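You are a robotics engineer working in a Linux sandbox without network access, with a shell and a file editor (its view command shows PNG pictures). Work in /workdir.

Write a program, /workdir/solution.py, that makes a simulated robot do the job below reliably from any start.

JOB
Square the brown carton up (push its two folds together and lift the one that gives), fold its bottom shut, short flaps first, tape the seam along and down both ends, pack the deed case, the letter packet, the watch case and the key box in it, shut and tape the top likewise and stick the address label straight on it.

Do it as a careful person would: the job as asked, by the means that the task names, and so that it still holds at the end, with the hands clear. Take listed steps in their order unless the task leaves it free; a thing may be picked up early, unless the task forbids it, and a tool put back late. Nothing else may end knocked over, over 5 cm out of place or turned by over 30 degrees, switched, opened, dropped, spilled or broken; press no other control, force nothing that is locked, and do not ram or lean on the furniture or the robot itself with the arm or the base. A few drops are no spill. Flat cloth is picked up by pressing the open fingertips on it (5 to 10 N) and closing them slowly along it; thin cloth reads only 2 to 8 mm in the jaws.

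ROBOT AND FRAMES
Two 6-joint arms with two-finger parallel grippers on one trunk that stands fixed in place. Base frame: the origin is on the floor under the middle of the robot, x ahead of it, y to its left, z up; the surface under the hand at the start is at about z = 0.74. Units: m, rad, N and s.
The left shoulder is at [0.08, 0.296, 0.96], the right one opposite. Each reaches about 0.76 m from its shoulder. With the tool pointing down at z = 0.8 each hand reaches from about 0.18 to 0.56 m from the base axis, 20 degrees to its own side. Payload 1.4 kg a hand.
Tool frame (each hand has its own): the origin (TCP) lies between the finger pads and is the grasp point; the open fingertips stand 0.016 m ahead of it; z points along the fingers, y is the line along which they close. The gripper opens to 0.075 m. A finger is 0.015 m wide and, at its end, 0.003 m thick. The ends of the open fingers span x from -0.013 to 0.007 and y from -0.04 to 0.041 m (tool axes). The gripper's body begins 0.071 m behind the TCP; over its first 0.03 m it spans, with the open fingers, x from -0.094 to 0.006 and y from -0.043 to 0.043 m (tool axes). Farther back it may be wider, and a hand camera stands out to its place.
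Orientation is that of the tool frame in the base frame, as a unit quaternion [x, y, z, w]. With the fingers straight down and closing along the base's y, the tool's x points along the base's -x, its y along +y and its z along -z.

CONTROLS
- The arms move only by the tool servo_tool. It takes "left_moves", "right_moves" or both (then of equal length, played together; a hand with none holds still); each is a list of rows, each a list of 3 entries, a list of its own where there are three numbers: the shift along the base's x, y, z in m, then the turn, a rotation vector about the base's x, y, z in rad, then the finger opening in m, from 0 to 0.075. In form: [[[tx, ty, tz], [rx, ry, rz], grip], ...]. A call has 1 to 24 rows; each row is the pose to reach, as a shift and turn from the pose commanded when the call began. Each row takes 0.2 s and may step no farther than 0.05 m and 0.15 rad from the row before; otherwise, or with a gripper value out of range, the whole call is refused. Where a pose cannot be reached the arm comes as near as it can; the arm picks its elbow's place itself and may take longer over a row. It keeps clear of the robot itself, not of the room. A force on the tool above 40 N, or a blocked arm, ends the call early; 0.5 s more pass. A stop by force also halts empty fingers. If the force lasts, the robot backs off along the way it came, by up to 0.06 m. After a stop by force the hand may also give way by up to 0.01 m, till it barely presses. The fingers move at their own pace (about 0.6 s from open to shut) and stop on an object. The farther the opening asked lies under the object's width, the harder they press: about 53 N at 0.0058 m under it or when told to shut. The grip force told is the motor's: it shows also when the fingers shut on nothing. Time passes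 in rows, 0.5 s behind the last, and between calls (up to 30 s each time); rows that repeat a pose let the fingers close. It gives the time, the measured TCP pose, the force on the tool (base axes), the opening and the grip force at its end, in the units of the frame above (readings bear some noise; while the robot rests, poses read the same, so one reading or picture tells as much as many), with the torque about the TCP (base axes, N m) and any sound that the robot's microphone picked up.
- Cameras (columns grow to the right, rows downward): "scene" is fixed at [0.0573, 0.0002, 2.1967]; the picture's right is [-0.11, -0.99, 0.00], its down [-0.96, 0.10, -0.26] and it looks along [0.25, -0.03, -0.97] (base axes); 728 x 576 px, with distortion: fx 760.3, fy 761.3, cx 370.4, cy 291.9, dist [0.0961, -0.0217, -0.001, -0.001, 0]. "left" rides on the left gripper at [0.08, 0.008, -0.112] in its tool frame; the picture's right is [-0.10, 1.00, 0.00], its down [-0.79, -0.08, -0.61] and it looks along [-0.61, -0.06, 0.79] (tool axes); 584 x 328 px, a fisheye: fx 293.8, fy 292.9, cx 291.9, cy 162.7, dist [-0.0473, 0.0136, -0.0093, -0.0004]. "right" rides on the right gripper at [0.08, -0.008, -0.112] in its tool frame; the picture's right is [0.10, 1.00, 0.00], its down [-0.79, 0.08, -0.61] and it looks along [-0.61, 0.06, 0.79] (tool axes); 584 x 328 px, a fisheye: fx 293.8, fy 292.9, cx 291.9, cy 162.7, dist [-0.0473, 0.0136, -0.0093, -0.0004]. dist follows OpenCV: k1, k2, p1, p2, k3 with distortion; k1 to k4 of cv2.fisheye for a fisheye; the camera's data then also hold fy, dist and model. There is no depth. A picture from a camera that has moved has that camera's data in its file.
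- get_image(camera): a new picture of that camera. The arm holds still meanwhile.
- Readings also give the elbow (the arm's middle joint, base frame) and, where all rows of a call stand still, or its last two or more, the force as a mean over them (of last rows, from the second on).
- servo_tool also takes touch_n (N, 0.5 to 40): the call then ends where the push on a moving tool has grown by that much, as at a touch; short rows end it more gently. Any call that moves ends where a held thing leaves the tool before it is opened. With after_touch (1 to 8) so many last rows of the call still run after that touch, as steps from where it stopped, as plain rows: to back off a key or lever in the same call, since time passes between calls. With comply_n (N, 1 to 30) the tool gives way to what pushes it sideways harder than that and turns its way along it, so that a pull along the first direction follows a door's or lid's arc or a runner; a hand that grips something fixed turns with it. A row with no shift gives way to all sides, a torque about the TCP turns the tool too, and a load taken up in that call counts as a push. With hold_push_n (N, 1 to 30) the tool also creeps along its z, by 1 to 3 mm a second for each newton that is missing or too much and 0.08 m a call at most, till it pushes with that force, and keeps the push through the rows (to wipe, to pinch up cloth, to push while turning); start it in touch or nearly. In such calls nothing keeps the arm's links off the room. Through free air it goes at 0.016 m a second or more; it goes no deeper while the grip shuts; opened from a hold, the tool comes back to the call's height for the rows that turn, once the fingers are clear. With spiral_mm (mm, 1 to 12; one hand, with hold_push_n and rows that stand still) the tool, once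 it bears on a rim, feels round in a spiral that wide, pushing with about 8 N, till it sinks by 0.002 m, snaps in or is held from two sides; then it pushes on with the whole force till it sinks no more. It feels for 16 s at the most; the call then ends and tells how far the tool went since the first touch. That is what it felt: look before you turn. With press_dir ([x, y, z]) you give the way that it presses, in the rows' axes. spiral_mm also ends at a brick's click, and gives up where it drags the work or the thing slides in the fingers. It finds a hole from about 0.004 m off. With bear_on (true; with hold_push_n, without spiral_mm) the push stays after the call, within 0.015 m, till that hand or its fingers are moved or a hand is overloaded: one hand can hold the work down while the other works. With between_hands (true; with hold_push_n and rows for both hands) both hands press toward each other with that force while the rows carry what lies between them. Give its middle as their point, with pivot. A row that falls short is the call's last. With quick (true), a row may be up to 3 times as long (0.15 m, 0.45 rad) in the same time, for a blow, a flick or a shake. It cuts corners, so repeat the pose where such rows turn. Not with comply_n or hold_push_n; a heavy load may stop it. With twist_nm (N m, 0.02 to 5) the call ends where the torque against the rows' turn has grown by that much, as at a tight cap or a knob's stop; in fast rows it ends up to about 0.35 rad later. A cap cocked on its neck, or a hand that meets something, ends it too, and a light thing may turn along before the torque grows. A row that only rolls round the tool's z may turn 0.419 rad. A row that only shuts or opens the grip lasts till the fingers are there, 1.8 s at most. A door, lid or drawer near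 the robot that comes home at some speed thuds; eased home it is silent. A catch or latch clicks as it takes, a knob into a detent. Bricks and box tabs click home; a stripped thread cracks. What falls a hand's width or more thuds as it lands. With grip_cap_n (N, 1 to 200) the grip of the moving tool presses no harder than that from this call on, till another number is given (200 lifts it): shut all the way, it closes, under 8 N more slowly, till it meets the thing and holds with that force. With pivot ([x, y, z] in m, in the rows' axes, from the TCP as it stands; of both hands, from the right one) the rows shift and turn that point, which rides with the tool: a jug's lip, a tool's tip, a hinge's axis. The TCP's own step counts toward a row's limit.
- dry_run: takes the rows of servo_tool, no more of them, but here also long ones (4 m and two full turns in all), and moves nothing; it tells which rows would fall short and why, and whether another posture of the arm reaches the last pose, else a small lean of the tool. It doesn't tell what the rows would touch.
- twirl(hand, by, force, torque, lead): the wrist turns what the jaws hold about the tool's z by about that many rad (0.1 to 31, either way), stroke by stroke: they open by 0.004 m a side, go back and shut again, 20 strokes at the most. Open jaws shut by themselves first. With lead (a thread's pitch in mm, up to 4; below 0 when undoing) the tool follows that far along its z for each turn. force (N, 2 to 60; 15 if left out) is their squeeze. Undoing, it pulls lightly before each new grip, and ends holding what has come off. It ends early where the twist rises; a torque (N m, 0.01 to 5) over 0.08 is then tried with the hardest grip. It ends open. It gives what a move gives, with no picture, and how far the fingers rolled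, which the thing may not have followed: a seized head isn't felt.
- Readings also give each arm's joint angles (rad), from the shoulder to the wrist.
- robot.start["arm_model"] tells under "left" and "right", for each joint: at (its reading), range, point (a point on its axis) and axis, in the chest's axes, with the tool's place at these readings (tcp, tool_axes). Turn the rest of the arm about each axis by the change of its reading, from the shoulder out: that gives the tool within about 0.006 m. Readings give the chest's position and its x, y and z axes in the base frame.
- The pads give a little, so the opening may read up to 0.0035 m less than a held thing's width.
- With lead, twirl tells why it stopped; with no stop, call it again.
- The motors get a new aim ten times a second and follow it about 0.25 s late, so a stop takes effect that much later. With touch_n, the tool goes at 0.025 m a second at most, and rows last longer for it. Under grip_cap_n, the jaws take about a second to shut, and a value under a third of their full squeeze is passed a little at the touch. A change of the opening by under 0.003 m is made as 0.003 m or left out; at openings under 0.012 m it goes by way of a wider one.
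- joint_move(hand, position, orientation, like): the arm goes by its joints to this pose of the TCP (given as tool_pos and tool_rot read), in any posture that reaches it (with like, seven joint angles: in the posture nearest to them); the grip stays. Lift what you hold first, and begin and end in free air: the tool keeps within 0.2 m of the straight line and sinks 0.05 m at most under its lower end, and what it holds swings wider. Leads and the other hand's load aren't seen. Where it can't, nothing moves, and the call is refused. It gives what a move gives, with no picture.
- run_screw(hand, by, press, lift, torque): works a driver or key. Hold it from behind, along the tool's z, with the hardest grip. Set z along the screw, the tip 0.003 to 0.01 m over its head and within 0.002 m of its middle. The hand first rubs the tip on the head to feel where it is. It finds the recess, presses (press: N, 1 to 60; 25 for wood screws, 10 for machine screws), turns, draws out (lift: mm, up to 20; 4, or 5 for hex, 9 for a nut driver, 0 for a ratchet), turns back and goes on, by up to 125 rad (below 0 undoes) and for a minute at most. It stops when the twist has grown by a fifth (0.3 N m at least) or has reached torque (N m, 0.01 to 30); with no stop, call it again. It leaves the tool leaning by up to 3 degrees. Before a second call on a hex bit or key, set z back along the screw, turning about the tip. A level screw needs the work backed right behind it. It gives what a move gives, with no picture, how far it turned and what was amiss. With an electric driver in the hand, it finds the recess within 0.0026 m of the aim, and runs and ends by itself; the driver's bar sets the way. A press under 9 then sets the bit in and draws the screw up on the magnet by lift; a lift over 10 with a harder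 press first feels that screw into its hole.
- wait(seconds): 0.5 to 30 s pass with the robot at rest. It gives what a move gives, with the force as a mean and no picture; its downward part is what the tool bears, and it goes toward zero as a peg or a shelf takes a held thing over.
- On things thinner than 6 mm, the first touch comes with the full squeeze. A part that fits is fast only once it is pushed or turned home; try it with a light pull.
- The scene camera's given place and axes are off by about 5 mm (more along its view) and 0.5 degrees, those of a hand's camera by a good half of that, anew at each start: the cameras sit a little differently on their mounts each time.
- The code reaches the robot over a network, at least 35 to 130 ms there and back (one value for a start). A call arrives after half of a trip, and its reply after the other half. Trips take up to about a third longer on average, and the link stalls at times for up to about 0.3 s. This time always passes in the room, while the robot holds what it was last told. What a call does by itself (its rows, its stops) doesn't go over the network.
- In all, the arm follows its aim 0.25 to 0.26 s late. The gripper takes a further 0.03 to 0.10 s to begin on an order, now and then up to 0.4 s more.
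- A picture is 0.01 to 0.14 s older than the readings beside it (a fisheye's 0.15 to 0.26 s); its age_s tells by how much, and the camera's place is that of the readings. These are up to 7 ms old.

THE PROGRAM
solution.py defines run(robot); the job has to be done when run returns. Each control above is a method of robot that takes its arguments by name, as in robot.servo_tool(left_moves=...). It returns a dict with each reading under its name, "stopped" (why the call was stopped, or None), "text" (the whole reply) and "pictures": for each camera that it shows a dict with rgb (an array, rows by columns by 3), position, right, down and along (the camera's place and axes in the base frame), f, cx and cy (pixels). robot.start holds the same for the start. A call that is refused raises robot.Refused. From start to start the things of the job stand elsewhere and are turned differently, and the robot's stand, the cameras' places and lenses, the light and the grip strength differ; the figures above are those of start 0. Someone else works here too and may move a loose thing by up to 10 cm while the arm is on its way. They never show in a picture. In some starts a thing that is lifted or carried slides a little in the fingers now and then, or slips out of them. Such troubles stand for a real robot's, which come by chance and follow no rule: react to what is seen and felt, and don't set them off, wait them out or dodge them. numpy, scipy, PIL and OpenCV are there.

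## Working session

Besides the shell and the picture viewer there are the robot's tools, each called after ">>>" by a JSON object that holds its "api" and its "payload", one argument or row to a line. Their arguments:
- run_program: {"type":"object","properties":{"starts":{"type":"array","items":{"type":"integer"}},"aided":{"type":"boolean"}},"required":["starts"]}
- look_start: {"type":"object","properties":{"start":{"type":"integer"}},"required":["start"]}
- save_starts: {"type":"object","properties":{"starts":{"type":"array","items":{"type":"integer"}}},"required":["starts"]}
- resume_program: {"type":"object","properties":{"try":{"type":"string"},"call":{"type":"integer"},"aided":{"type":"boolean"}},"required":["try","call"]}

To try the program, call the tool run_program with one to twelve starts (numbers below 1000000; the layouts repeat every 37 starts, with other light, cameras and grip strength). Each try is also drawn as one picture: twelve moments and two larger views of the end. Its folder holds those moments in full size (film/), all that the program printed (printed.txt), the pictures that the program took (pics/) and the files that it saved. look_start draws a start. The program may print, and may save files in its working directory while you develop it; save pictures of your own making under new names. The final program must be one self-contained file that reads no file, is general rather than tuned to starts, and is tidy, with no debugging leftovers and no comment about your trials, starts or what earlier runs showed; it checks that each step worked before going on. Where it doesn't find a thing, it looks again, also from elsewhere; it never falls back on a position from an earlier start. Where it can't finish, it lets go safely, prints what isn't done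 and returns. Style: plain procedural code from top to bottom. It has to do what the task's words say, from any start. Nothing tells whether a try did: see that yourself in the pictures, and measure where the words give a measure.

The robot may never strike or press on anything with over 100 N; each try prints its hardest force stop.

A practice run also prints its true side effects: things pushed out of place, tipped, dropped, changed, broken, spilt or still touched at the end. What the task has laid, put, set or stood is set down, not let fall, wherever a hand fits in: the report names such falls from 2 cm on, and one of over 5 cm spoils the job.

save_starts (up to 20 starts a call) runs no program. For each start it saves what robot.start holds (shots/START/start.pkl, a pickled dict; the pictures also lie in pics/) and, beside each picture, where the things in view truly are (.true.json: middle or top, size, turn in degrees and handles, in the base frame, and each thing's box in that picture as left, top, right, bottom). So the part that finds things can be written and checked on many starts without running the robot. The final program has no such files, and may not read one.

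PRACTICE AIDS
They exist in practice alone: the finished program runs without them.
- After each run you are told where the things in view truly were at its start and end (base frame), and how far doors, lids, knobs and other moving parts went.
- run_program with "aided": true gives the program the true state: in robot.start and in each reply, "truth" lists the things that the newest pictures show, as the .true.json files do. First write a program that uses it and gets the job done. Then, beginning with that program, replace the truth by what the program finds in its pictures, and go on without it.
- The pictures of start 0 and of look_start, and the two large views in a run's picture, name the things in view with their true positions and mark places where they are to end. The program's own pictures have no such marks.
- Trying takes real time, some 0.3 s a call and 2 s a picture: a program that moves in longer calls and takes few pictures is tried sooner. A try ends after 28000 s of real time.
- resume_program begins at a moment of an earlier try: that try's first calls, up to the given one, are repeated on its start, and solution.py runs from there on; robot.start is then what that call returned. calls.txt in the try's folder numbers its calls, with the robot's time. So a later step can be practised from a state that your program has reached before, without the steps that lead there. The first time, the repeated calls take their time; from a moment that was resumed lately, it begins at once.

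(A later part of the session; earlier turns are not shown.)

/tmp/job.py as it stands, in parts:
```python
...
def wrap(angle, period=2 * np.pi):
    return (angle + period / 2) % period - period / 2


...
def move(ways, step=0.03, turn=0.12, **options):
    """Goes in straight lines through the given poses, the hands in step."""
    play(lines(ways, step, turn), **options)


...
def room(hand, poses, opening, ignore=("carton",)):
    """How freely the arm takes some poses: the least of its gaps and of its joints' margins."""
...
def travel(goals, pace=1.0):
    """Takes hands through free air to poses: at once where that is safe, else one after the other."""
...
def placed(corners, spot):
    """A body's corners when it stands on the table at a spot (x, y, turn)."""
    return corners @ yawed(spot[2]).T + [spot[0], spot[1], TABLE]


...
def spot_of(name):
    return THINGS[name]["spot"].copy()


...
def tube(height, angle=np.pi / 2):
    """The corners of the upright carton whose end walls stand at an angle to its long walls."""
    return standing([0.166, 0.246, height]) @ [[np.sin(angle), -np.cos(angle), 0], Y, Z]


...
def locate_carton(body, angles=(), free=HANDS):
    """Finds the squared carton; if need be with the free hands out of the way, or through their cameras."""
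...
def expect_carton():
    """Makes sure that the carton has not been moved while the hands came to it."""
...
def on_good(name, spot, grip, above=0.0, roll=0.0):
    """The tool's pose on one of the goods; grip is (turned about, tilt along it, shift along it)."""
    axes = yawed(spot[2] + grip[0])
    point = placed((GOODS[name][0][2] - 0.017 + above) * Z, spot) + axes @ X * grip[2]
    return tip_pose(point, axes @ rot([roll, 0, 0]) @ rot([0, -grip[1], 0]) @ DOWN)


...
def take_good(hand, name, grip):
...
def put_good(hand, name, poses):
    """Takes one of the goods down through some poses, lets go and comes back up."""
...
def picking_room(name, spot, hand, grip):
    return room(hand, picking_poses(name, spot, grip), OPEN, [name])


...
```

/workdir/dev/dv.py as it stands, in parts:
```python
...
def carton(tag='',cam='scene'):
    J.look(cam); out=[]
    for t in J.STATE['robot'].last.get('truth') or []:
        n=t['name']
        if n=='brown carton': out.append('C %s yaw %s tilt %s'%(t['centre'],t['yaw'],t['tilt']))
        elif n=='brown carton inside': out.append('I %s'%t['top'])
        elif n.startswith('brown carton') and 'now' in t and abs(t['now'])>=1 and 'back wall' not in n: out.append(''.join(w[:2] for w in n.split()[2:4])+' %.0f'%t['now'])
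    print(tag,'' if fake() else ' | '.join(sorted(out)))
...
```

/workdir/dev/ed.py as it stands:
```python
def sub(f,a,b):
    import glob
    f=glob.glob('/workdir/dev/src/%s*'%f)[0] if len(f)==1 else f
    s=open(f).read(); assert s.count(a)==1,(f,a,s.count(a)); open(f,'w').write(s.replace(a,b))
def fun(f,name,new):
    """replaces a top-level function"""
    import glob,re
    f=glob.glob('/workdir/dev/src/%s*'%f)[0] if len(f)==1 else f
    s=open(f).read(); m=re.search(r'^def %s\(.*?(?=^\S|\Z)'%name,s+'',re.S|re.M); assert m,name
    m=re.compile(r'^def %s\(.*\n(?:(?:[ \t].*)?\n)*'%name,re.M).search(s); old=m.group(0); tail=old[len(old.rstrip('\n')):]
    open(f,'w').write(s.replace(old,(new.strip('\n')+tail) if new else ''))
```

```bash
cd /workdir && cat dev/src/g_tape.py dev/src/h_goods.py
```

```text
# ---------------------------------------------------------------- the tape gun
# Its axes as it lies on the table: x from the handle to the nose, z up; the origin is under its middle.

ROLLER = np.array([0.142, -0.049, 0.034])
RING = np.array([(0.033 + 0.034 * np.cos(a), 0.009 + 0.034 * np.sin(a), 0.057) for a in np.arange(36) * np.pi / 18])
GUN_BALLS = np.array([(x, -0.017, 0.029, 0.019) for x in (-0.14, -0.11, -0.08)]
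                     + [(0.033 + 0.03 * np.cos(a), 0.007 + 0.03 * np.sin(a), 0.031, 0.03) for a in np.arange(6) * 1.047]
                     + [(0.095, -0.03, 0.031, 0.028), (0.128, -0.036, 0.031, 0.028)])


def gun_grip(flipped, slant, along):
    """The tool's pose on the handle, in the gun's axes."""
    return np.array([along, -0.017, 0.029]), rot([0, -slant, 0]) @ yawed(np.pi * flipped) @ DOWN


TAPING_GRIP = (1, 0.2, -0.038)
CARRYING_GRIPS = [gun_grip(0, slant, -0.045) for slant in (0, 0.2, 0.4)]


def on_gun(place, axes, grip, push=(0, 0, 0)):
    return place + axes @ grip[0], axes @ grip[1], np.asarray(push, float)


def at_gun(spot, grip, above=0.0):
    return on_gun(placed(above * Z, spot), yawed(spot[2]), grip)


def carry_gun(grip):
    """Tells the right arm what it holds."""
    def seen(points):
        return (points - grip[0]) @ grip[1]

    STATE["gun's grip"] = grip
    ARM["right"].update({"weight": [(seen(np.array([0.022, 0.004, 0.032])), -4.5 * Z)], "point": seen(ROLLER),
                         "held balls": np.column_stack([seen(GUN_BALLS[:, :3]), GUN_BALLS[:, 3]])})


def gun_poses(spot, grip):
    """From where the hand's camera sees the lying gun, down to the grip."""
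    pose = at_gun(spot, grip)
    return [shifted(pose, 0.12 * Z + 0.035 * (pose[1] + yawed(spot[2])) @ X), shifted(pose, 0.07 * Z), pose]


def take_gun(grip):
    """Picks the gun up."""
    set_opening(["right"], 0.06)
    travel({"right": gun_poses(spot_of("gun"), grip)[0]})
    expect("right", "gun")
    poses = gun_poses(spot_of("gun"), grip)
    move({"right": poses[1:]}, 0.02)
    set_opening(["right"], 0)
    if abs(opening_of("right") - 0.021) > 0.005:
        raise Trouble("the gun's handle is not between the fingers")
    STATE["gun's last spot"] = THINGS.pop("gun")["spot"]
    STATE.setdefault("gun's home", STATE["gun's last spot"])
    carry_gun(grip)
    move({"right": [shifted(poses[2], 0.1 * Z)]}, 0.02)


def put_gun(spot):
    grip = STATE["gun's grip"]
    travel({"right": at_gun(spot, grip, 0.1)})
    move({"right": [at_gun(spot, grip, 0.012)]}, 0.02)
    move({"right": [at_gun(spot, grip)]}, 0.004)
    carry_nothing("right")
    play({"right": [at_gun(spot, grip)]})
    set_opening(["right"], 0.06)
    move({"right": [at_gun(spot, grip, 0.1)]})
    note_gun(spot)


def grip_as_seen():
    """How the gun truly lies in the grip for taping, by the dark ring on its roll."""
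    pause()
    _, slant, along = TAPING_GRIP
    view, tool = look("right"), true_pose("right")

    def model(numbers):
        place, axes = gun_grip(1, *numbers[:2])
        return [(camera_pose(view), tool[0] + (RING + numbers[2] * Y - place) @ axes @ tool[1].T)]

    red, _, light = cv2.split(view["colour"])
    ring = (cv2.morphologyEx(light, cv2.MORPH_BLACKHAT, np.ones((7, 7))) > 0.45) & (cv2.blur(red, (9, 9)) > 0.4)
    rays = view["rays"][ring & near(view, view["rays"], model([slant, along, 0])[0][1].mean(0), 0.055)]
    if len(rays) < 200:
        raise Trouble("the gun's roll does not show in the hand")
    numbers, misses, _ = fit_outlines([(view, rays)], model, [slant, along, 0], [0.2, 0.02, 0.005], (30, 16, 8, 4, 2))
    STATE["fit"] = numbers, (abs(misses[0]) < 2.5).mean(), len(rays)
    if (abs(misses[0]) < 2.5).mean() < 0.5 or abs(numbers[0] - slant) > 0.15:
        raise Trouble("the gun lies askew in the hand")
    return gun_grip(1, *numbers[:2])


def rolling(rim, grip, along, above, lean, push=(0, 0, 0), across=0.0):
    """The tool pose that has the roller's middle at a place over the seam, the handle leaning to the left."""
    axes = rim[1] @ rot([-lean, 0, 0]) @ np.column_stack([-Z, -Y, -X])
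    return on_gun(rim[0] + rim[1] @ [across, along, above] - axes @ ROLLER, axes, grip, rim[1] @ push)


def strip_poses(top, grip):
    """The gun's poses for a strip: up the right end wall, over the edge, to the seam's middle and to its end."""
    places = [(-0.165, -0.045, 0, 0 * Y), (-0.135, -0.052, 0, 0 * Y), (-0.135, -0.052, 0, 3 * Y), (-0.135, -0.052, 0, 5.5 * Y),
              (-0.135, -0.012, 0, 5.5 * Y), (-0.135, -0.006, 0, 2.5 * Y), (-0.137, 0.004, 0, 0 * Y), (-0.135, 0.024, 0.1, 0 * Z),
              (-0.108, 0.024, 0.1, 0 * Z), (-0.108, 0.012, 0.1, -2 * Z), (-0.108, 0.012, 0.1, Y - 8 * Z),
              (0.025, 0.012, 0.1, Y - 8 * Z), (0.113, 0.012, 0.1, Y - 8 * Z), (0.112, 0.03, 0.1, 0 * Z), (0.0, 0.06, 0, 0 * Z)]
    return [rolling(top, grip, *place) for place in places]


def lay_strip(top, grip):
    """Lays a strip up the right end wall and along the seam, the left hand holding the flaps down till the tape does."""
    poses = strip_poses(top, grip)
    STATE["tape heard"] = False
    move({"right": poses[:12], "left": [astride_seam(top, 0.1, np.minimum(STATE["holding push"], -18 * Z) - pose[2] @ top[1] * Y) for pose in poses[:12]]}, 0.006)
    if not STATE["tape heard"]:
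        move({"right": poses[-1:]}, 0.015)
        raise Trouble("no tape came off the roll")
    move({"left": [astride_seam(top, 0.1, 0 * Z, 0.015), astride_seam(top, 0.15, 0 * Z, 0.04)]}, 0.015)
    STATE["seam held"] = False
    park(["left"])
    move({"right": poses[12:13]}, 0.006)
    move({"right": poses[13:]}, 0.015)


def gun_room(spot, grip, ignore=("gun",)):
    return room("right", gun_poses(spot, grip), 0.06, ignore)


def lay_gun_down():
    """Puts the gun back where it was taken from, if it is in the hand."""
    if ARM["right"]["weight"]:
        put_gun(STATE["gun's last spot"])


def move_gun(end, free=HANDS):
    for _ in range(3):
        lay_gun_down()
        locate("gun", free)
        if apart(spot_of("gun"), end) < 0.025:
            return
        take_gun(max(CARRYING_GRIPS, key=lambda grip: min(0.025, gun_room(spot_of("gun"), grip), gun_room(end, grip))))
        put_gun(end)
    raise Trouble("the gun does not lie where it was put")


def hold_seam(height):
    locate_carton(tube(height))
    top = top_of(height)
    set_opening(["left"], 0.05)
    travel({"left": astride_seam(top, 0.15, 0 * Z, 0.04)})
    expect_carton()
    move({"left": [astride_seam(top, 0.1, 0 * Z, 0.01), astride_seam(top, 0.1, -10 * Z)]}, 0.01)
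    STATE["seam held"] = True


def tape_once(height):
    """Lays one strip, puts the gun down and looks whether the strip is on the seam and on the end wall."""
    lay_gun_down()
    if not STATE["seam held"]:
        hold_seam(height)
    top, grip = top_of(height), gun_grip(*TAPING_GRIP)
    locate("gun", ["right"])
    if gun_room(spot_of("gun"), grip) < 0.005:
        move_gun(STATE["gun's stand"], ["right"])
    take_gun(grip)
    travel({"right": shifted(strip_poses(top, grip)[0], -0.015 * Y)})
    grip = grip_as_seen()
    carry_gun(grip)
    lay_strip(top, grip)
    put_gun(STATE["gun's last spot"])
    locate_carton(tube(height))
    if not tape_on_end(0, height - 0.025) or share_of(look("scene"), "tape", *top_of(height), (0.008, 0.09)) < 0.6:
        raise Trouble("the tape does not lie as it should")


def tape_seam(height):
    """A strip begins low on one end wall and runs along the seam; the carton is turned about for a second one."""
    STATE["seam held"] = True
    persist(tape_once, height, free=["right"])
    persist(turn_to, STATE["work spot"] + np.pi * Z, height)
    persist(tape_once, height, free=["right"])


# ---------------------------------------------------------------- handling the goods

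# Where the goods go: how far from the seam, how high over the table, and how far from its middle each is gripped.
BERTHS = {"deed case": (0.036, 0.008, 0.015), "letter packet": (-0.03, 0.008, 0),
          "watch case": (-0.03, 0.032, 0), "key box": (0.036, 0.044, 0)}


def on_good(name, spot, grip, above=0.0, roll=0.0):
    """The tool's pose on one of the goods; grip is (turned about, tilt along it, shift along it)."""
    axes = yawed(spot[2] + grip[0])
    point = placed((GOODS[name][0][2] - 0.017 + above) * Z, spot) + axes @ X * grip[2]
    return tip_pose(point, axes @ rot([roll, 0, 0]) @ rot([0, -grip[1], 0]) @ DOWN)


def balls_of(name, spot):
    """Centres and radii of balls that fill a loose thing at a spot."""
    if name == "gun":
        return placed(GUN_BALLS[:, :3], spot), GUN_BALLS[:, 3]
    length, width, height = GOODS[name][0]
    points = [(x * (length - height), y * (width - height), height / 2) for x in np.linspace(-0.5, 0.5, 4) for y in (-0.5, 0.5)]
    return placed(np.array(points), spot), np.full(8, height / 2)


def carry_good(hand, name, grip):
    """Tells the arm what it holds."""
    pose, (centres, radii) = on_good(name, np.zeros(3), grip), balls_of(name, np.zeros(3))
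    ARM[hand]["held balls"] = np.column_stack([(centres - pose[0]) @ pose[1], radii])
    ARM[hand]["good"] = name, THINGS.pop(name)["spot"], grip


def packing_poses(hand, name, carton, grip, across, floor):
    """From over the open carton down to a good's place in it."""
    s, turn = SIDE[hand], wrap(carton[2], np.pi)

    def at(x, above, lean):
        place = placed(np.array([x, -s * (0.15 * grip[1] - 0.003 - grip[2]), 0]), [*carton[:2], turn])
        return on_good(name, [*place[:2], turn - s * np.pi / 2 - grip[0]], grip, above, s * lean)

    lean = 0.12 * np.sign(across)
    return [at(0, 0.205, 0.3), at(across / 3, 0.13, 0.1), at(across, floor + 0.04, lean), at(across, floor + 0.003, lean)]


def picking_poses(name, spot, grip):
    """From where the hand's camera sees one of the goods whole, down to the grip."""
    place, axes, _ = pose = on_good(name, spot, grip)
    return [shifted(pose, axes @ [0.04, 0, -0.08] + 0.03 * Z), shifted(pose, 0.06 * Z), pose]


def take_good(hand, name, grip):
    width = GOODS[name][0][1]
    park([other_hand(hand)])
    set_opening([hand], OPEN)
    travel({hand: picking_poses(name, spot_of(name), grip)[0]})
    expect(hand, name)
    poses = picking_poses(name, spot_of(name), grip)
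    move({hand: poses[1:]}, 0.02)
    set_opening([hand], 0, grip_cap_n=20)
    if abs(opening_of(hand) - width) > 0.005:
        raise Trouble("the %s is not between the fingers" % name)
    carry_good(hand, name, grip)
    move({hand: poses[1:2]}, 0.02)


def put_good(hand, name, poses):
    """Takes one of the goods down through some poses, lets go and comes back up."""
    move({hand: poses[:-1]}, 0.015)
    move({hand: poses[-1:]}, 0.008)
    set_opening([hand], GOODS[name][0][1] + 0.01, grip_cap_n=200)
    carry_nothing(hand)
    move({hand: poses[::-1]}, 0.015)


def put_on_table(hand, name, spot, grip):
    poses = [on_good(name, spot, grip, above) for above in (0.06, 0.02, 0.001)]
    travel({hand: poses[0]}, 0.7)
    put_good(hand, name, poses)
    note(name, spot, standing(GOODS[name][0]))


def lay_goods_down():
    """Puts goods that are in the hands back where they were taken from."""
    for hand in HANDS:
        if ARM[hand]["good"]:
            put_on_table(hand, *ARM[hand]["good"])


def picking_room(name, spot, hand, grip):
    return room(hand, picking_poses(name, spot, grip), OPEN, [name])


def packing_choice(name, spot):
    """The room, the hand and the grip of the best way from a spot into the carton."""
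    across, floor, shift = BERTHS[name]
    choices = [(hand, (turn, 0.2, shift)) for hand in HANDS for turn in (0, np.pi)]
    return max((min(picking_room(name, spot, hand, grip),
                    room(hand, packing_poses(hand, name, STATE["work spot"], grip, across, floor), 0.06, THINGS)), hand, grip)
               for hand, grip in choices)


def clearance(name, spot, boxes):
    return min(box_gap(*balls_of(name, spot), box) for box in boxes)


def boxes_but(*names):
    return [box for name, thing in THINGS.items() if name not in names for box in thing["boxes"]]


def free_spots(name):
    """Spots, nearest first, where one of the goods would be out of the way and in reach for packing."""
    start, boxes = spot_of(name), boxes_but(name) + STATE["kept free"]
    spots = np.array(list(itertools.product(np.arange(0.24, 0.58, 0.025), np.arange(-0.75, 0.76, 0.025),
                                            start[2] + np.arange(-4, 5) * np.pi / 8)))
    for spot in sorted(spots[within_table(spots) > 0.04], key=lambda spot: apart(spot, start)):
        if (within_table(balls_of(name, spot)[0]).min() > 0.015 and clearance(name, spot, boxes) > 0.03
                and packing_choice(name, spot)[0] > 0.018):
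            yield spot


def put_aside(name):
    """Carries one of the goods to a free spot, or draws it there if it cannot be gripped. Tells whether there was a way."""
    lay_goods_down()
    locate(name)
    start, size = spot_of(name), GOODS[name][0]
    grips = itertools.product((0, np.pi), (0.2, 0.45, 0.7), (0, 0.025 - 0.4 * size[0]))
    choices = [(hand, grip) for grip in grips for hand in HANDS if picking_room(name, start, hand, grip) > 0.008]
    for end in free_spots(name):
        for hand, grip in sorted(choices, key=lambda choice: -min(0.02, picking_room(name, start, *choice))):
            if picking_room(name, end, hand, grip) > 0.012:
                take_good(hand, name, grip)
                put_on_table(hand, name, end, grip)
                return True
    for end in free_spots(name):
        if min(clearance(name, spot, boxes_but(name)) for spot in np.linspace(start, end, 8)[1:]) > 0.008:
            for hand, tilt in itertools.product(HANDS, (0.2, 0.5, 0.8)):
                way = dragging(hand, start, end, size[2] * Z, tilt)
                if SIDE[hand] * (start[1] + end[1]) > -0.2 and room(hand, way, 0.03, [name]) > 0.008:
                    park([other_hand(hand)])
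                    drag({hand: way})
                    note(name, end, standing(size))
                    return True
    return False


def in_carton(name):
    """Whether one of the goods shows through the carton's opening."""
    return share_of(look("scene"), GOODS[name][1], *top_of(ONE_END_SHUT), (0.075, 0.115)) > 0.004


def pack_one(name):
    lay_goods_down()
    if name not in THINGS:
        park()
        if in_carton(name):
            return
    locate(name)
    if packing_choice(name, spot_of(name))[0] < 0.008 and put_aside(name):
        locate(name)
    freedom, hand, grip = packing_choice(name, spot_of(name))
    if freedom < 0:
        raise Trouble("there is no room to take the %s" % name)
    take_good(hand, name, grip)
    locate_carton(tube(ONE_END_SHUT))
    poses = packing_poses(hand, name, spot_of("carton"), grip, *BERTHS[name][:2])
    travel({hand: poses[0]}, 0.7)
    expect_carton()
    put_good(hand, name, poses)


def pack():
    for name in BERTHS:
        persist(pack_one, name, tries=6)
```

```bash
cd /workdir && cat dev/src/i_label.py dev/src/j_run.py; cat dev/dv.py; cat dev/w.sh; cat dev/lg.sh
```

```text
# ---------------------------------------------------------------- the label

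def on_label(spot, height, grip, back=0.0, dip=0.0):
    """The tool's pose round the label's free end; grip is (swung to the side, tilted down, side of the camera)."""
    swing, tilt, side = grip
    axes = yawed(spot[2] + swing) @ rot([0, tilt + dip, 0]) @ axes_from(X, side * Y)
    point = placed(np.array([0.016 - LABEL[0] / 2, -0.022 * np.sin(swing), height]), spot)
    return tip_pose(point - back * axes[:, 2], axes)


def label_spot(carton):
    """Where the label belongs: lengthwise on the far long flap."""
    turn = wrap(carton[2], np.pi)
    return np.array([*placed(0.036 * X, [*carton[:2], turn])[:2], turn - np.pi / 2])


def label_poses(grip, carton):
    """The left hand's poses at the feeder and over the carton."""
    feeder, height = spot_of("feeder"), FEEDER[2] + 0.004
    taking = [on_label(feeder, height + up, grip, back, dip)
              for up, back, dip in ((0, 0.05, 0), (0, 0, 0), (0.008, 0, 0), (0.03, 0, -0.1), (0.06, 0, -0.2), (0.12, 0, -0.25))]
    laying = [on_label(label_spot(carton), BOTH_ENDS_SHUT + up, grip, 0, -0.05) for up in (0.08, 0.008, 0.013)]
    return taking, laying


def pressing(along, force=0.0, above=0.0):
    """The right fingertips side by side on the label."""
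    middle, axes = top_of(BOTH_ENDS_SHUT)
    return tip_pose(middle + axes @ [0.036, along, above + 0.002], axes @ axes_from(0.6 * Y - 0.8 * Z, -Y), -force * Z)


def label_choice():
    """The left hand's grip on the label, and the carton's spot, that leave most room."""
    def score(choice):
        taking, laying = label_poses(*choice)
        return min(0.02, room("left", taking + laying, 0.03, ["feeder", "carton"])) - 0.005 * choice[1][2]

    grips = [(swing, tilt, side) for tilt in (0.4, 0.5) for swing in (0, 0.4, -0.4) for side in (-1, 1)]
    return max(itertools.product(grips, [STATE["work spot"] + turn * Z for turn in (0, 0.7)]), key=score)


def label_in_hand():
    pause()
    view, tool = look("left"), true_pose("left")
    return mask_of(view, "white")[near(view, view["rays"], tool[0] + tool[1] @ [0, 0, 0.05], 0.03)].mean() > 0.03


def take_label(grip):
    locate("feeder")
    eyes = [placed(np.array([back, 0, 0.22]), spot_of("feeder")) for back in (-0.17, -0.22, -0.27, -0.12)]
    set_opening(["left"], OPEN)
    if look_from("left", eyes, placed(FEEDER * Z - 0.02 * X, spot_of("feeder"))):
        expect("left", "feeder")
    taking, laying = label_poses(grip, spot_of("carton"))
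    set_opening(["left"], 0.03)
    travel({"left": taking[0]})
    move({"left": taking[1:2]}, 0.01)
    set_opening(["left"], 0)
    move({"left": taking[2:]}, 0.005)
    travel({"left": laying[0]}, 0.6)
    if not label_in_hand():
        raise Trouble("the label is not between the fingers")


def stick_label():
    grip, stand = label_choice()
    persist(turn_to, stand + round(spot_of("carton")[2] / np.pi) * np.pi * Z, BOTH_ENDS_SHUT)
    persist(take_label, grip)
    locate_carton(tube(BOTH_ENDS_SHUT), free=["right"])
    _, laying = label_poses(grip, spot_of("carton"))
    set_opening(["right"], 0.045)
    travel({"right": pressing(-0.1, 0, 0.06)})
    move({"left": laying[:2]}, 0.005)
    move({"right": [pressing(-0.03, 0, 0.01)]}, 0.015)
    move({"right": [pressing(-0.03), pressing(-0.03, 6)]}, 0.004)
    move({"left": laying[2:]}, 0.002, jaws={"left": 0.01})
    back = -unit(laying[2][1] @ Z * [1, 1, 0])
    move({"left": [shifted(laying[2], 0.03 * back)]}, 0.004)
    move({"left": [shifted(laying[2], 0.06 * back + 0.06 * Z)]})
    park(["left"])
    move({"right": [pressing(0.05, 4), pressing(0.05, 0, 0.006)]}, 0.008)
    move({"right": [pressing(along, force, above) for along in np.linspace(0.048, -0.048, 6)
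                    for force, above in ((0, 0.006), (0, 0), (6, 0), (12, 0), (12, 0), (0, 0), (0, 0.006))]}, 0.01)
    move({"right": [pressing(-0.1, 0, 0.08)]})
    park()
    locate_carton(tube(BOTH_ENDS_SHUT))
    middle, axes = top_of(BOTH_ENDS_SHUT)
    if share_of(look("scene"), "white", middle + 0.036 * axes @ X, axes, (0.025, 0.04)) < 0.6:
        raise Trouble("the label does not lie on the carton")


# ---------------------------------------------------------------- the job

def area(spot, x, y):
    """A low box on the table, between two x and two y about a spot."""
    return box_round(np.array([x, y, (0, 0.06)]).T, spot)


def plan_work():
    """Chooses where the carton is opened and where it is to stand, and the room that is kept free for that."""
    start, edge = spot_of("carton"), STATE["table edges"][0, 0]
    STATE["turning x"] = min([0.455] + [THINGS[name]["spot"][0] - 0.26 for name in THINGS if name == "poster"])
    for y in np.arange(np.clip(start[1], 0, 0.1), -0.11, -0.01):
        flat = np.array([np.clip(start[0], 0.42, STATE["turning x"] - 0.005), y, 0])
        balls = arm_balls("left", folds_held(flat, 0, np.pi / 2)["left"], 0), (placed(FLAT, flat), 0.02)
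        if min(box_gap(*some, box) for some in balls for box in THINGS["feeder"]["boxes"]) > 0.025:
            break
    for x, y in ((0.405, 0), (0.395, -0.015), (0.385, -0.03)):
        work = np.array([np.clip(edge + 0.09, x, 0.43 + y), y, 0])
        if min(box_gap(placed(tube(0.1), work), 0, box) for box in THINGS["feeder"]["boxes"]) > 0.04:
            break
    kept = [box_round(FLAT, spot) for spot in np.linspace(start, flat, 4)[1:]]
    kept += [area(flat, (-0.12, 0.1), (-0.39, 0.17)), area(work, (-0.14, 0.19), (-0.2, 0.2))]
    STATE.update({"opening spot": flat, "work spot": work, "kept free": kept})


def plan_gun_stand():
    """Chooses where the gun is to lie, turned so that it can be taken in the grip for taping."""
    grip = max(CARRYING_GRIPS, key=lambda grip: min(0.025, gun_room(spot_of("gun"), grip)))
    loose = ["gun", "carton", *GOODS]

    def score(spot):
        free = min(within_table(placed(ROLL.mean(0), spot)) - 0.025, within_table(placed(ROLLER, spot)) + 0.01,
                   clearance("gun", spot, STATE["kept free"] + boxes_but("gun", *GOODS)) + 0.01)
        if free < 0:
            return free - 1
        free = min(0.03, free, gun_room(spot, grip, loose), gun_room(spot, gun_grip(*TAPING_GRIP), loose))
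        return free - 0.008 * any(in_guns_way(name, spot) for name in GOODS)

    spots = itertools.product(np.arange(0.25, 0.53, 0.02), np.arange(-0.4, -0.7, -0.02), np.arange(0.4, 1.9, 0.15))
    STATE["gun's stand"] = max(np.array(list(spots)), key=score)
    STATE["kept free"] += gun_areas(STATE["gun's stand"])


def gun_areas(spot):
    """The room that the lying gun and the hand on it need."""
    return [area(spot, (-0.02, 0.155), (-0.065, 0.065)), area(spot, (-0.155, 0), (-0.06, 0.03))]


def in_guns_way(name, spot):
    return clearance(name, spot_of(name), gun_areas(spot)) < 0.012


def make_room():
    """Moves the gun, and those goods that are in the way, out of the room that the work needs."""
    plan_work()
    plan_gun_stand()
    waiting = [name for name in GOODS if clearance(name, spot_of(name), STATE["kept free"]) < 0.012]
    for name in waiting * 2:
        if name in waiting and persist(put_aside, name):
            waiting.remove(name)
    persist(move_gun, STATE["gun's stand"])


def return_gun():
    """Puts the gun back where it lay at first; the carton is slid aside if it stands in the way."""
    home, start, body = STATE["gun's home"], spot_of("carton"), tube(BOTH_ENDS_SHUT)
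    centres, radii = balls_of("gun", home)

    def score(spot):
        feeder = min(box_gap(placed(body * [1, t, 0.3], spot), 0, box) for t in (0.5, 1) for box in THINGS["feeder"]["boxes"])
        return min(0.03, box_gap(centres, radii, box_round(body, spot)) - 0.025, feeder) - 0.02 * apart(spot, start)

    spots = [start] + [np.array([x, y, start[2]]) for x in (STATE["work spot"][0], max(0.36, STATE["table edges"][0, 0] + 0.09))
                       for y in np.arange(start[1], 0.24, 0.02)]
    persist(turn_to, max(spots, key=score), BOTH_ENDS_SHUT)
    park()
    persist(move_gun, home)
    park()


def look_round():
    persist(survey)
    persist(calibrate, tries=3)
    persist(survey)


def give_up():
    """Sets down what the hands hold and takes them out of the way, as far as that can be done."""
    for step in (lambda: withdraw(HANDS), lay_goods_down, lay_gun_down, park):
        try:
            step()
        except (Trouble, STATE["robot"].Refused) as trouble:
            print("While letting go: %s." % trouble)


def run(robot):
    begin(robot)
    steps = [("find the things", look_round),
             ("make room", make_room),
             ("square the carton up", square_up),
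             ("fold the bottom shut", lambda: shut(ONE_END_SHUT)),
             ("tape the bottom", lambda: tape_seam(ONE_END_SHUT)),
             ("turn the carton over", turn_over),
             ("pack the goods", pack),
             ("fold the top shut", shut_top),
             ("tape the top", lambda: tape_seam(BOTH_ENDS_SHUT)),
             ("stick the label on", stick_label),
             ("put the tape gun back", return_gun)]
    for done, (_, step) in enumerate(steps):
        try:
            step()
        except (Trouble, robot.Refused) as trouble:
            give_up()
            print("Stopped because %s. Not done: %s." % (trouble, ", ".join(name for name, _ in steps[done:])))
            return
    print("The carton is packed, taped and labelled.")
"""dev harness: builds the program from src/, adds logging, checkpoints and truth"""
import glob,os,pickle,sys,types,copy
import numpy as np
np.set_printoptions(precision=3,suppress=True,linewidth=170)
def source(): return ''.join(open(f).read() for f in sorted(glob.glob('/workdir/dev/src/*.py')))
J=types.ModuleType('job'); open('/tmp/job.py','w').write(source()); exec(compile(source(),'/tmp/job.py','exec'),J.__dict__)
STOPLEN=[110]; TR={}; LOG=[]; VIEWS=[]
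def fake(): return type(getattr(J.STATE['robot'],'robot',J.STATE['robot'])).__name__=='Fake'
class Spy:
    def __init__(s,r): s.robot=r; s.start=r.start; s.Refused=r.Refused
    def servo_tool(s,**k):
        r=s.robot.servo_tool(**k)
        if r['stopped']: print('   STOP t%.0f'%r['time_s'],r['stopped'][11:].split('(the read')[0].split(';')[0].replace('the force on the tool passed its limit at',''),where()[-36:],*['%s %s F%s<-%s'%(h[0]+'*'*(h+'_moves' in k),((r[h+'_tool_pos']-J.ARM[h]['sent'][0])*1000).round(),r[h+'_force'],J.STATE['reply'][h+'_force']) for h in J.HANDS])
        for l in r['text'].split('\n'):
            if 'heard: rip' in l: continue
            if 'stops so far' not in l and not l.startswith(('time_s','left_','right_','chest','left joints','right joints','stopped')): print('   NOTE t%.0f'%r['time_s'],l[:170])
        return r
    def wait(s,**k): return s.robot.wait(**k)
    def joint_move(s,**k): return s.robot.joint_move(**k)
    def get_image(s,camera):
        r=s.robot.get_image(camera=camera)
        for t in r.get('truth') or []: TR[t['name']]=t
        s.last=r; return r
_play=J.play
def play(paths,jaws=(),**k):
    worst={}
    for h,P in paths.items():
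        o=J.other_hand(h)
        for i,p in enumerate(P):
            op=paths[o][min(i,len(paths[o])-1)] if o in paths else J.ARM[o]['aim']
            names=['table','plate']+[n for n,t in J.THINGS.items() for b in t['boxes']]+['arm','ik']
            g=np.r_[J.gaps(h,p,J.arm_balls(o,op,J.ARM[o]['opening'])),min(J.reach_margin(h,p),.01)]; g[0]+=.006; g[-2]+=.005
            for n,d in zip(names,g):
                if n not in QUIET and d<worst.get((h[0],n),(-.002,))[0]: worst[h[0],n]=(round(float(d),3),i,len(P))
    if worst: print('   WARN',worst,where())
    if not fake() and any(n=='plate' and v[0]<-.012 or n=='ik' and v[0]<-.1 for (h,n),v in worst.items()): raise RuntimeError('plate or ik')
    _play(paths,jaws,**k); return True
QUIET={'carton'}
J.play=play
_look=J.look
def look(c):
    v=_look(c); VIEWS.append(v); v['rgb']=J.STATE['robot'].last['pictures'][c]['rgb']; v['lens']={k:x for k,x in J.STATE['robot'].last['pictures'][c].items() if k!='rgb'}
    v['truth']=J.STATE['robot'].last.get('truth'); v['arm']=copy.deepcopy(J.ARM); v['t']=J.STATE['reply']['time_s']; return v
J.look=look
def start(robot,name=None):
    spy=Spy(robot)
    if 'left_tool_pos' not in spy.start: spy.start=robot.wait(seconds=.5)
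    J.begin(spy)
    if name:
        a,b,c,t=pickle.load(open('/workdir/dev/ck/%s.pkl'%name,'rb')); J.STATE.update(a); [J.ARM[h].update(b[h]) for h in b]; J.THINGS.update(c); TR.update(t)
        if fake(): robot.cmd={h:J.ARM[h]['sent'] for h in J.HANDS}; J.STATE['reply']=robot.out()
def state(): return {k:v for k,v in J.STATE.items() if k not in('robot','reply') and k[0]!='rays'}
def mark(name):
    if fake(): return
    J.pause()
    pickle.dump((state(),J.ARM,J.THINGS,TR),open('/workdir/dev/ck/%s.pkl'%name,'wb'))
    open('/workdir/dev/ck/%s.txt'%name,'w').write('%s %.1f'%(os.getcwd(),J.STATE['reply']['time_s']))
def finish():
    if fake(): return
    pickle.dump(([{k:x for k,x in v.items() if k not in('rays','colour')} for v in VIEWS],LOG,state(),J.ARM,J.THINGS),open('views.pkl','wb'))
def st(h,tag=''):
    if fake(): return
    p,R=J.true_pose(h); a=J.ARM[h]['aim']; r=J.STATE['reply']
    print(tag,h[0],'t%.0f'%r['time_s'],p,'err',((p-a[0])*1000).round(1),np.degrees(J.rotvec(R@a[1].T)).round(1),'F',r[h+'_force'],'w',r[h+'_gripper_width'])
def carton(tag='',cam='scene'):
    J.look(cam); out=[]
    for t in J.STATE['robot'].last.get('truth') or []:
        n=t['name']
        if n=='brown carton': out.append('C %s yaw %s tilt %s'%(t['centre'],t['yaw'],t['tilt']))
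        elif n=='brown carton inside': out.append('I %s'%t['top'])
        elif n.startswith('brown carton') and 'now' in t and abs(t['now'])>=1 and 'back wall' not in n: out.append(''.join(w[:2] for w in n.split()[2:4])+' %.0f'%t['now'])
    print(tag,'' if fake() else ' | '.join(sorted(out)))
def load(run):
    """offline: views of a run, with the program's state as at its end"""
    d=sorted(glob.glob('/workdir/runs/*'),key=os.path.getmtime)[-1] if run=='last' else glob.glob('/workdir/runs/%s*'%run)[0]
    V,L,a,b,c=pickle.load(open(d+'/views.pkl','rb'))
    for k in [k for k in J.STATE if k[0]=='rays']: del J.STATE[k]
    J.STATE.update(a); J.ARM.update(b); J.THINGS.clear(); J.THINGS.update(c)
    for v in V:
        if v['camera']!='scene': J.STATE['reply']={v['camera']+'_joint angles':np.insert(v['joints'],2,0)}
        v.update(J.view_of(v['camera'],dict(v['lens'],rgb=v['rgb'])))
    return V,L
def pixels(v,P):
    import cam
    c=dict(v['lens']); p,R=J.camera_pose(v); c['position']=p; c['right'],c['down'],c['along']=R.T; c['dist']=np.array(c['dist']); c['rgb']=v['rgb']
    return c if P is None else cam.project(c,P)
def from_truth(s):
    from layouts import truth
    T=dict(TR) if s is None else {**truth(s),**TR}
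    for n,(size,_) in J.GOODS.items():
      if n in T: J.note(n,[*T[n]['centre'][:2],np.radians(T[n]['yaw'])],J.standing(size))
    t=T['address label']; a=np.radians(t['yaw']+90); J.note('feeder',[t['centre'][0]+.026*np.cos(a),t['centre'][1]+.026*np.sin(a),a],J.standing(J.FEEDER))
    if 'red tape gun' not in T: return
    t=T['red tape gun']; J.note('gun',[*t['centre'][:2],np.radians(t['yaw'])],J.standing([.11,.11,.06])+[.033,.007,0],J.standing([.13,.022,.045])+[-.088,-.017,0],J.standing([.07,.05,.06])+[.12,-.037,0])
X,Y,Z=np.eye(3); rad=np.radians; deg=np.degrees

def walls(t=''):
    J.look('scene'); r=J.STATE['reply']
    if fake(): return
    new={x['name'][13:]:x for x in J.STATE['robot'].last.get('truth') or [] if x['name'].startswith('brown carton ')}
    a=[180-x['now'] if n=='back wall' else x['now'] for n,x in new.items() if n.endswith('wall') and 'now' in x]
    print(t,'t%.0f'%r['time_s'],r['left_force'],r['right_force'],'a',a[:1],*['%s%s'%(h[0],new[h+' wall']['centre']) for h in ('left','right','back') if h+' wall' in new][:2],
      *['%s%s %.0f'%(h[0],e[0],new['%s %s flap'%(h,e)]['now']) for e in('bottom','top') for h in('left','right','front','back') if abs(new.get('%s %s flap'%(h,e),{'now':0})['now'])>=1])
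    return a[0] if a else None

def true_rim(look=True):
    if look: J.look('scene')
    l,r=(np.array(TR['brown carton %s wall'%h]['centre']) for h in J.HANDS); d=l-r
    yaw=np.arctan2(-d[0],d[1]); c=(l+r)/2+[0,0,.051]-np.array(GAUGE)
    J.note('carton',[c[0],c[1],yaw],J.standing([.17,.26,c[2]-.74+.08]))
    return c,J.yawed(yaw)
GAUGE=[.007,.004,0]

def gun_spot():
    t=TR['red tape gun']; return np.array([t['centre'][0]-GAUGE[0],t['centre'][1]-GAUGE[1],rad(t['yaw'])])
def gun(tag='',cams=('scene',)):
    for c in cams:
        J.look(c)
        if fake(): return
        for t in J.STATE['robot'].last.get('truth') or []:
            if 'tape' in t['name'] or 'gun' in t['name']: print(tag,c,{k:v for k,v in t.items() if k not in('box',)})
def P(*a,**k): assert J.play(*a,**k)
def M(*a,**k): J.move(*a,**k)
R,L='right','left'

def roller(tag,rim):
    if fake(): return
    p,A=J.true_pose(R); r=(p+A@J.ARM[R]['point']-rim[0])@rim[1]; a=J.ARM[R]['aim']; w=(a[0]+a[1]@J.ARM[R]['point']-rim[0])@rim[1]; rp=J.STATE['reply']
    print(tag,'t%.0f'%rp['time_s'],'roller',(r*1000).round(0),'err',((r-w)*1000).round(1),'rot',deg(J.rotvec(A@a[1].T)).round(1),'F',rp['right_force'],rp['right_ft_torque'])

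_loc=J.find_carton
def find_carton(*a,**k):
    if fake(): return np.pi/2
    r=_loc(*a,**k); T={t['name']:t for t in J.STATE['robot'].last.get('truth') or []}; i=T.get('brown carton inside'); f=J.STATE.get('fit')
    print('  carton t%.0f'%J.STATE['reply']['time_s'],r and round(deg(r)),J.THINGS['carton']['spot'],f and '%.2f'%f[0],f and f[1]*1000,'true',i and (i['top'],i['yaw']),
      *['%s%s %.0f'%(h[0],e[0],T['brown carton %s %s flap'%(h,e)]['now']) for e in('bottom','top') for h in('left','right','front','back') if abs(T.get('brown carton %s %s flap'%(h,e),{'now':0})['now'])>=1])
    return r
J.find_carton=find_carton
def pick_gun(g,s=None):
    J.carry_nothing(R); s=J.STATE['gun spot'] if s is None else s; J.ARM[R]['opening']=.06; J.THINGS.pop('gun',None)
    J.travel({R:J.at_gun(s,g,.1)}); M({R:[J.at_gun(s,g)]},.02); J.set_opening([R],0); J.carry_gun(g); M({R:[J.at_gun(s,g,.15)]},.02); J.STATE['gun spot']=s
def drop_gun(g):
    s=J.STATE['gun spot']; J.travel({R:J.at_gun(s,g,.1)}); M({R:[J.at_gun(s,g,.01)]},.02); M({R:[J.at_gun(s,g,0)]},.004); J.carry_nothing(R); P({R:[J.ARM[R]['aim']]}); J.set_opening([R],.06); M({R:[J.at_gun(s,g,.12)]})
    J.note('gun',s,J.standing([.11,.11,.06])+[.033,.007,0],J.standing([.13,.022,.045])+[-.088,-.017,0],J.standing([.07,.05,.06])+[.12,-.037,0])

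def where():
    import traceback
    return ' '.join('%s:%d'%(f.name,f.lineno) for f in traceback.extract_stack() if f.filename.endswith(('job.py','solution.py')) and f.name not in('move','play','persist','<lambda>'))[-60:]

_find=J.find
def find(name,views):
    if fake(): return True
    r=_find(name,views); t={t['name']:t for t in J.STATE['robot'].last.get('truth') or []}.get({'gun':'red tape gun','feeder':'address label'}.get(name,name))
    s=J.THINGS[name]['spot'] if r else None
    print('  find',name,views[0]['camera'],s,'%.2f'%J.STATE['fit'] if r else '','err',r and t and (((s[:2]-t['centre'][:2])*1000).round(),round(deg(J.wrap(s[2]-rad(t['yaw']),np.pi/2)))))
    return r
J.find=find
_op=J.opening_of
def opening_of(h):
    if not fake(): return _op(h)
    f=sys._getframe(1)
    return f.f_locals.get('width',.021 if 'gun' in f.f_code.co_name else .003) if J.ARM.get(h) and J.ARM[h]['opening']==0 else _op(h)
J.opening_of=opening_of
def label(tag,cams=('right',)):
    for c in cams:
        J.look(c)
    if not fake(): print(tag,J.STATE['reply']['left_force'],J.STATE['reply']['left_gripper_width'],[{k:v for k,v in t.items() if k not in('box','name','size')} for t in J.STATE['robot'].last.get('truth') or [] if 'address' in t['name']])

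STEPS=[('look_round',J.look_round),('make_room',J.make_room),('square_up',J.square_up),('bottom',lambda:J.shut(J.ONE_END_SHUT)),('tape1',lambda:J.tape_seam(J.ONE_END_SHUT)),
 ('turn_over',J.turn_over),('pack',J.pack),('top',J.shut_top),('tape2',lambda:J.tape_seam(J.BOTH_ENDS_SHUT)),('label',J.stick_label),('return_gun',J.return_gun)]
def wrapper(name):
    def deco(f):
        old=getattr(J,name); setattr(J,name,lambda *a,**k:f(old,*a,**k))
    return deco
def now(): return 't%.0f'%J.STATE['reply']['time_s']
@wrapper('look')
def _(old,c): return {'camera':c} if fake() and J.THINGS else old(c)
@wrapper('find_lying_carton')
def _(old,v):
    if fake() and 'rays' not in v:
        if J.STATE.pop('dragged',0): J.note('carton',J.STATE['opening spot'],J.FLAT)
        return .035
    r=old(v); t=TR.get('brown carton')
    if not fake(): print('  lying',now(),r,J.spot_of('carton'),'true',t and (t['centre'],t['yaw']))
    return r
@wrapper('drag')
def _(old,ways):
    J.STATE['dragged']=len(ways)==2
    if len(ways)==1: print('  drag',*ways,[w[0][0] for w in ways.values()])
    old(ways)
@wrapper('share_of')
def _(old,v,colour,*a):
    if fake(): return 1
    r=old(v,colour,*a); print('  share',v['camera'],colour,'%.2f'%r); return r
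@wrapper('grip_as_seen')
def _(old):
    if fake(): return J.gun_grip(*J.TAPING_GRIP)
    try: return old()
    finally: print('  grip',J.STATE['fit'])
@wrapper('put_aside')
def _(old,n):
    a=J.spot_of(n) if n in J.THINGS else None; r=old(n); print('  aside',n,a,r and J.spot_of(n)); return r
@wrapper('persist')
def _(old,step,*a,**k):
    def loud(*a):
        try: return step(*a)
        except J.Trouble as e:
            import traceback
            print('  !!',now(),step.__name__,str(e)[:150],' '.join('%s:%d'%(f.name,f.lineno) for f in traceback.extract_tb(e.__traceback__) if f.filename.endswith('job.py') and f.name not in('move','play'))); raise
    return old(loud,*a,**dict(k,tries=1) if fake() else k)
@wrapper('label_in_hand')
def _(old): return fake() or old()
def quiet(fn,thing):
    @wrapper(fn)
    def _(old,*a):
        n=thing(*a); QUIET.add(n)
        try: return old(*a)
        finally: QUIET.discard(n)
quiet('take_good',lambda h,n,g:n); quiet('take_gun',lambda g:'gun'); quiet('take_label',lambda g:'feeder')

TRACE=[]
@wrapper('play')
def _(old,paths,*a,**k):
    try: return old(paths,*a,**k)
    finally:
        if TRACE and not fake():
            w=where().split()[-2:]
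            for c in TRACE[1:]: J.look(c)
            walls('   > '+' '.join(w)+' '+' '.join('%s%s w%.3f'%(h[0],((J.true_pose(h)[0]-J.ARM[h]['aim'][0])*1000).round().astype(int),_op(h)) for h in paths))
def session(robot,ck,body):
    """runs body with the log in a file; prints the troubles only"""
    import contextlib,io,traceback
    start(robot,ck); tag=os.path.basename(os.getcwd()).replace('start',''); J.STATE['tag']=tag; buf=open('log.txt','w') if not fake() else sys.stdout
    with contextlib.redirect_stdout(buf):
        try: body(); print('# END',now())
        except Exception as e: print('FAILED',now(),repr(e)[:200],' '.join('%s:%d'%(f.name,f.lineno) for f in traceback.extract_tb(e.__traceback__)[1:] if f.name not in('_','loud','persist','<lambda>'))); carton('end')
        finally: finish()
    if fake(): return
    buf.close(); print(''.join([l[:160].rstrip()+'\n' for l in open('log.txt') if l.startswith(('  !!','FAILED','# END'))][-6:]))
def steps(first,last):
    names=[n for n,_ in STEPS]
    for name,step in STEPS[names.index(first):names.index(last)+1]:
        print('#',name,now()); step(); mark('%s_%s'%(J.STATE['tag'],name))
@wrapper('feel_table')
def _(old,poses):
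    if fake(): return
    QUIET.add('table'); t=TRACE[:]; TRACE.clear(); old(poses); TRACE.extend(t); QUIET.discard('table'); print('  felt',*['%s %.1f'%(h[0],J.ARM[h]['felt']*1000) for h in poses])
@wrapper('mount_by_fingers')
def _(old,v):
    r=old(v); print('  mount',(r*1000).round(1)); return r
@wrapper('push_flap')
def _(old,h,*a):
    r=old(h,*a); print('  flap',h,'%.1f N'%r); return r
@wrapper('lag_of')
def _(old,h): return 0 if fake() else old(h)
#!/bin/bash
# w.sh FIRST LAST [CK] [extra python]
ck=None; [ -n "$3" ] && ck="'$3'"
cat > /workdir/solution.py <<E
import sys; sys.path.insert(0,'/workdir/dev')
from dv import *
def body():
    ${4:-pass}
    steps('$1','$2')
def run(robot): session(robot,$ck,body)
E
[ -n "$3" ] && python /workdir/dev/ck.py $3
exit 0
#!/bin/bash
# lg.sh RUN [from-pattern] : a run's log, shortened
for f in /workdir/runs/$1*/log.txt; do echo "== $(basename $(dirname $f))"; sed -n "/${2:-.}/,\$p" $f | sed 's/fold_short_flaps/fsf/g;s/fold_long_flaps/flf/g;s/shut:[0-9]* //;s/, / /g;s/  */ /g;s/ 0\./ ./g;s/\[0\./[./g;s/-0\./-./g' | cut -c1-${3:-200}; done
```

```bash
cd /workdir && cat dev/ed.py dev/ck.py dev/plans.py && python dev/ck.py 099_36_turn_over && grep -n "def find_poster" -A8 dev/src/d_things.py && cat dev/gmap.py | head -40
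```

```text
def sub(f,a,b):
    import glob
    f=glob.glob('/workdir/dev/src/%s*'%f)[0] if len(f)==1 else f
    s=open(f).read(); assert s.count(a)==1,(f,a,s.count(a)); open(f,'w').write(s.replace(a,b))
def fun(f,name,new):
    """replaces a top-level function"""
    import glob,re
    f=glob.glob('/workdir/dev/src/%s*'%f)[0] if len(f)==1 else f
    s=open(f).read(); m=re.search(r'^def %s\(.*?(?=^\S|\Z)'%name,s+'',re.S|re.M); assert m,name
    m=re.compile(r'^def %s\(.*\n(?:(?:[ \t].*)?\n)*'%name,re.M).search(s); old=m.group(0); tail=old[len(old.rstrip('\n')):]
    open(f,'w').write(s.replace(old,(new.strip('\n')+tail) if new else ''))
import sys,glob,os
for n in sys.argv[1:] or [os.path.basename(f)[:-4] for f in sorted(glob.glob('/workdir/dev/ck/*.txt'),key=os.path.getmtime)[-12:]]:
    d,t=open('/workdir/dev/ck/%s.txt'%n).read().split()
    L=[l.split() for l in open(d+'/calls.txt') if 'wait' in l]
    print(n,os.path.basename(d),min(L,key=lambda l:abs(float(l[1])-float(t))))
"""runs the whole job on the kinematic stand-in for some layouts"""
import sys,time; sys.path.insert(0,'/workdir/dev')
from world import *
import dv
ims=[]; last=sys.argv[2] if len(sys.argv)>2 else 'return_gun'
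for s in eval(sys.argv[1]):
    J.STATE.clear(); load_world(s); t0=time.time(); before=dict(J.THINGS); print('==',s)
    try:
        for name,step in dv.STEPS[1:]:
            step()
            if name=='make_room':
                im=draw(s,{'k':{'boxes':J.STATE['kept free']}},fill=False); draw(s,before,im,False); ims.append(draw(s,None,im))
                print('   flat',J.STATE['opening spot'],'work',J.STATE['work spot'],'gun',J.STATE["gun's stand"],'%.3f'%J.gun_room(J.STATE["gun's stand"],J.gun_grip(*J.TAPING_GRIP)))
            if name==last: break
    except J.Trouble as e: print('   TROUBLE',name,e)
    print('   t %.0f cpu %.0f'%(J.STATE['reply']['time_s'],time.time()-t0))
sheet(ims,4)
099_36_turn_over 099_start36 ['332', '516.5', 's', 'wait']
271:def find_poster(view):
272-    behind = on_level(view, view["rays"], TABLE)[..., 0] > 0.5
273-    for area, points, _ in blobs(view, grown(mask_of(view, "white"), -1) & behind, TABLE, join=1)[:1]:
274-        if area > 0.03:
275-            (x, right), (_, left) = np.percentile(points[:, :2], [0.5, 99.5], axis=0)
276-            note("poster", [x + 0.1, (left + right) / 2, 0], standing([0.21, left - right, 0.08]), standing([0.1, left - right, 0.25]))
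277-
278-
279-def mount_by_fingers(views):
import sys;sys.path.insert(0,'/workdir/dev')
from dv import *
import itertools
V,_=load('099_start36'); n='key box'; size=J.GOODS[n][0]
print({k:t['spot'] for k,t in J.THINGS.items()})
J.note(n,[.612,.126,-.91],J.standing(size))
names=['table','plate']+[k for k,t in J.THINGS.items() if k!=n for b in t['boxes']]
for g in [(0,t,-.003) for t in (.45,.7,.95,1.15)]:
    for p in J.picking_poses(n,J.spot_of(n),g):
        G=J.gaps(L,p,None,[n],.075); print(g,'%.2f'%J.reach_margin(L,p),[(a,round(float(b),3)) for a,b in zip(names,G) if b<.02])
```

```bash
cd /workdir && cat > /tmp/e.py <<'E'
import sys; sys.path.insert(0,'/workdir/dev')
from ed import *
sub('h','''# Where the goods go: how far from the seam, how high over the table, and how far from its middle each is gripped.
BERTHS = {"deed case": (0.036, 0.008, 0.015), "letter packet": (-0.03, 0.008, 0),
          "watch case": (-0.03, 0.032, 0), "key box": (0.036, 0.044, 0)}
''','''# Where the goods go: how far from the seam, how far to the left at least (the right short flap swings deep
# into the carton), and how high over the table.
BERTHS = {"deed case": (0.036, 0.029, 0.008), "letter packet": (-0.03, -0.006, 0.008),
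          "watch case": (-0.03, -0.001, 0.032), "key box": (0.036, -0.001, 0.044)}
''')
fun('h','packing_poses','''
def packing_poses(hand, name, carton, grip):
    """From beside the open carton over its flaps and down to a good's place in it."""
    s, turn, (across, _, floor) = SIDE[hand], wrap(carton[2], np.pi), BERTHS[name]

    def at(x, y, above, lean):
        place = placed(np.array([x, y + s * (grip[2] - 0.022), 0]), [*carton[:2], turn])
        return on_good(name, [*place[:2], turn - s * np.pi / 2 - grip[0]], grip, above, s * lean)

    lean, beside = 0.12 * np.sign(across), s * (0.2 + GOODS[name][0][0] / 2)
    return [at(0, beside + s * 0.04, 0.1, 0), at(0, beside, 0.205, 0.3), at(0, -0.006, 0.205, 0.3), at(across / 3, -0.006, 0.13, 0.1),
            at(across, -0.003, floor + 0.04, lean), at(across, 0, floor + 0.003, lean)]
''')
fun('h','packing_choice','''
def packing_choice(name, spot):
    """The room, the hand and the grip of the best way from a spot into the carton."""
    choices = [(hand, (turn, 0.2, s * max(0, BERTHS[name][1] + 0.022 * s))) for hand, s in SIDE.items() for turn in (0, np.pi)]
    return max((min(picking_room(name, spot, hand, grip),
                    room(hand, packing_poses(hand, name, STATE["work spot"], grip), 0.06, THINGS)), hand, grip)
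               for hand, grip in choices)
''')
sub('h','''    take_good(hand, name, grip)
    locate_carton(tube(ONE_END_SHUT))
    poses = packing_poses(hand, name, spot_of("carton"), grip, *BERTHS[name][:2])
    travel({hand: poses[0]}, 0.7)
    expect_carton()
    put_good(hand, name, poses)
''','''    locate_carton(tube(ONE_END_SHUT))
    take_good(hand, name, grip)
    poses = packing_poses(hand, name, spot_of("carton"), grip)
    travel({hand: poses[0]}, 0.7)
    expect_carton()
    move({hand: poses[1:3]})
    put_good(hand, name, poses[2:])
''')
E
python /tmp/e.py && python dev/plans.py '[36,22,0,19]' 2>&1 | cut -c1-220
```

```text
== 36
   flat [0.431 0.1   0.   ] work [0.405 0.    0.   ] gun [ 0.27 -0.46  0.55] 0.035
  flap right 4.5 N
  flap left 4.5 N
  flap left 6.0 N
  aside deed case [ 0.474 -0.37  -0.681] [ 0.515 -0.4   -0.681]
  flap right 4.5 N
  flap left 4.5 N
  flap left 6.0 N
   t 835 cpu 12
== 22
   flat [0.42 0.1  0.  ] work [0.405 0.    0.   ] gun [ 0.25 -0.46  1.  ] 0.052
  flap right 4.5 N
  flap left 4.5 N
  flap left 6.0 N
  drag right [array([ 0.413, -0.407,  0.842])]
  aside deed case [ 0.419 -0.409 -2.094] [ 0.44  -0.45  -2.094]
  drag left [array([0.397, 0.445, 0.838])]
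  aside watch case [0.403 0.448 1.187] [0.34  0.45  1.187]
  drag left [array([0.553, 0.283, 0.832])]
  aside key box [0.563 0.284 1.676] [0.39  0.375 1.676]
  flap right 4.5 N
  flap left 4.5 N
  flap left 6.0 N
   t 834 cpu 77
== 0
  aside letter packet [ 0.272  0.271 -1.431] [ 0.29   0.375 -1.431]
   flat [0.42 0.1  0.  ] work [0.405 0.    0.   ] gun [ 0.29 -0.42  0.85] 0.009
  flap right 4.5 N
  flap left 4.5 N
  flap left 6.0 N
  flap right 4.5 N
  flap left 4.5 N
  flap left 6.0 N
   t 821 cpu 14
== 19
   flat [0.45 0.07 0.  ] work [0.405 0.    0.   ] gun [ 0.27 -0.46  0.55] 0.035
  flap right 4.5 N
  flap left 4.5 N
  flap left 6.0 N
  drag left [array([0.423, 0.347, 0.832])]
  aside key box [0.429 0.348 1.344] [0.365 0.35  1.344]
  flap right 4.5 N
  flap left 4.5 N
  flap left 6.0 N
   t 822 cpu 32
```

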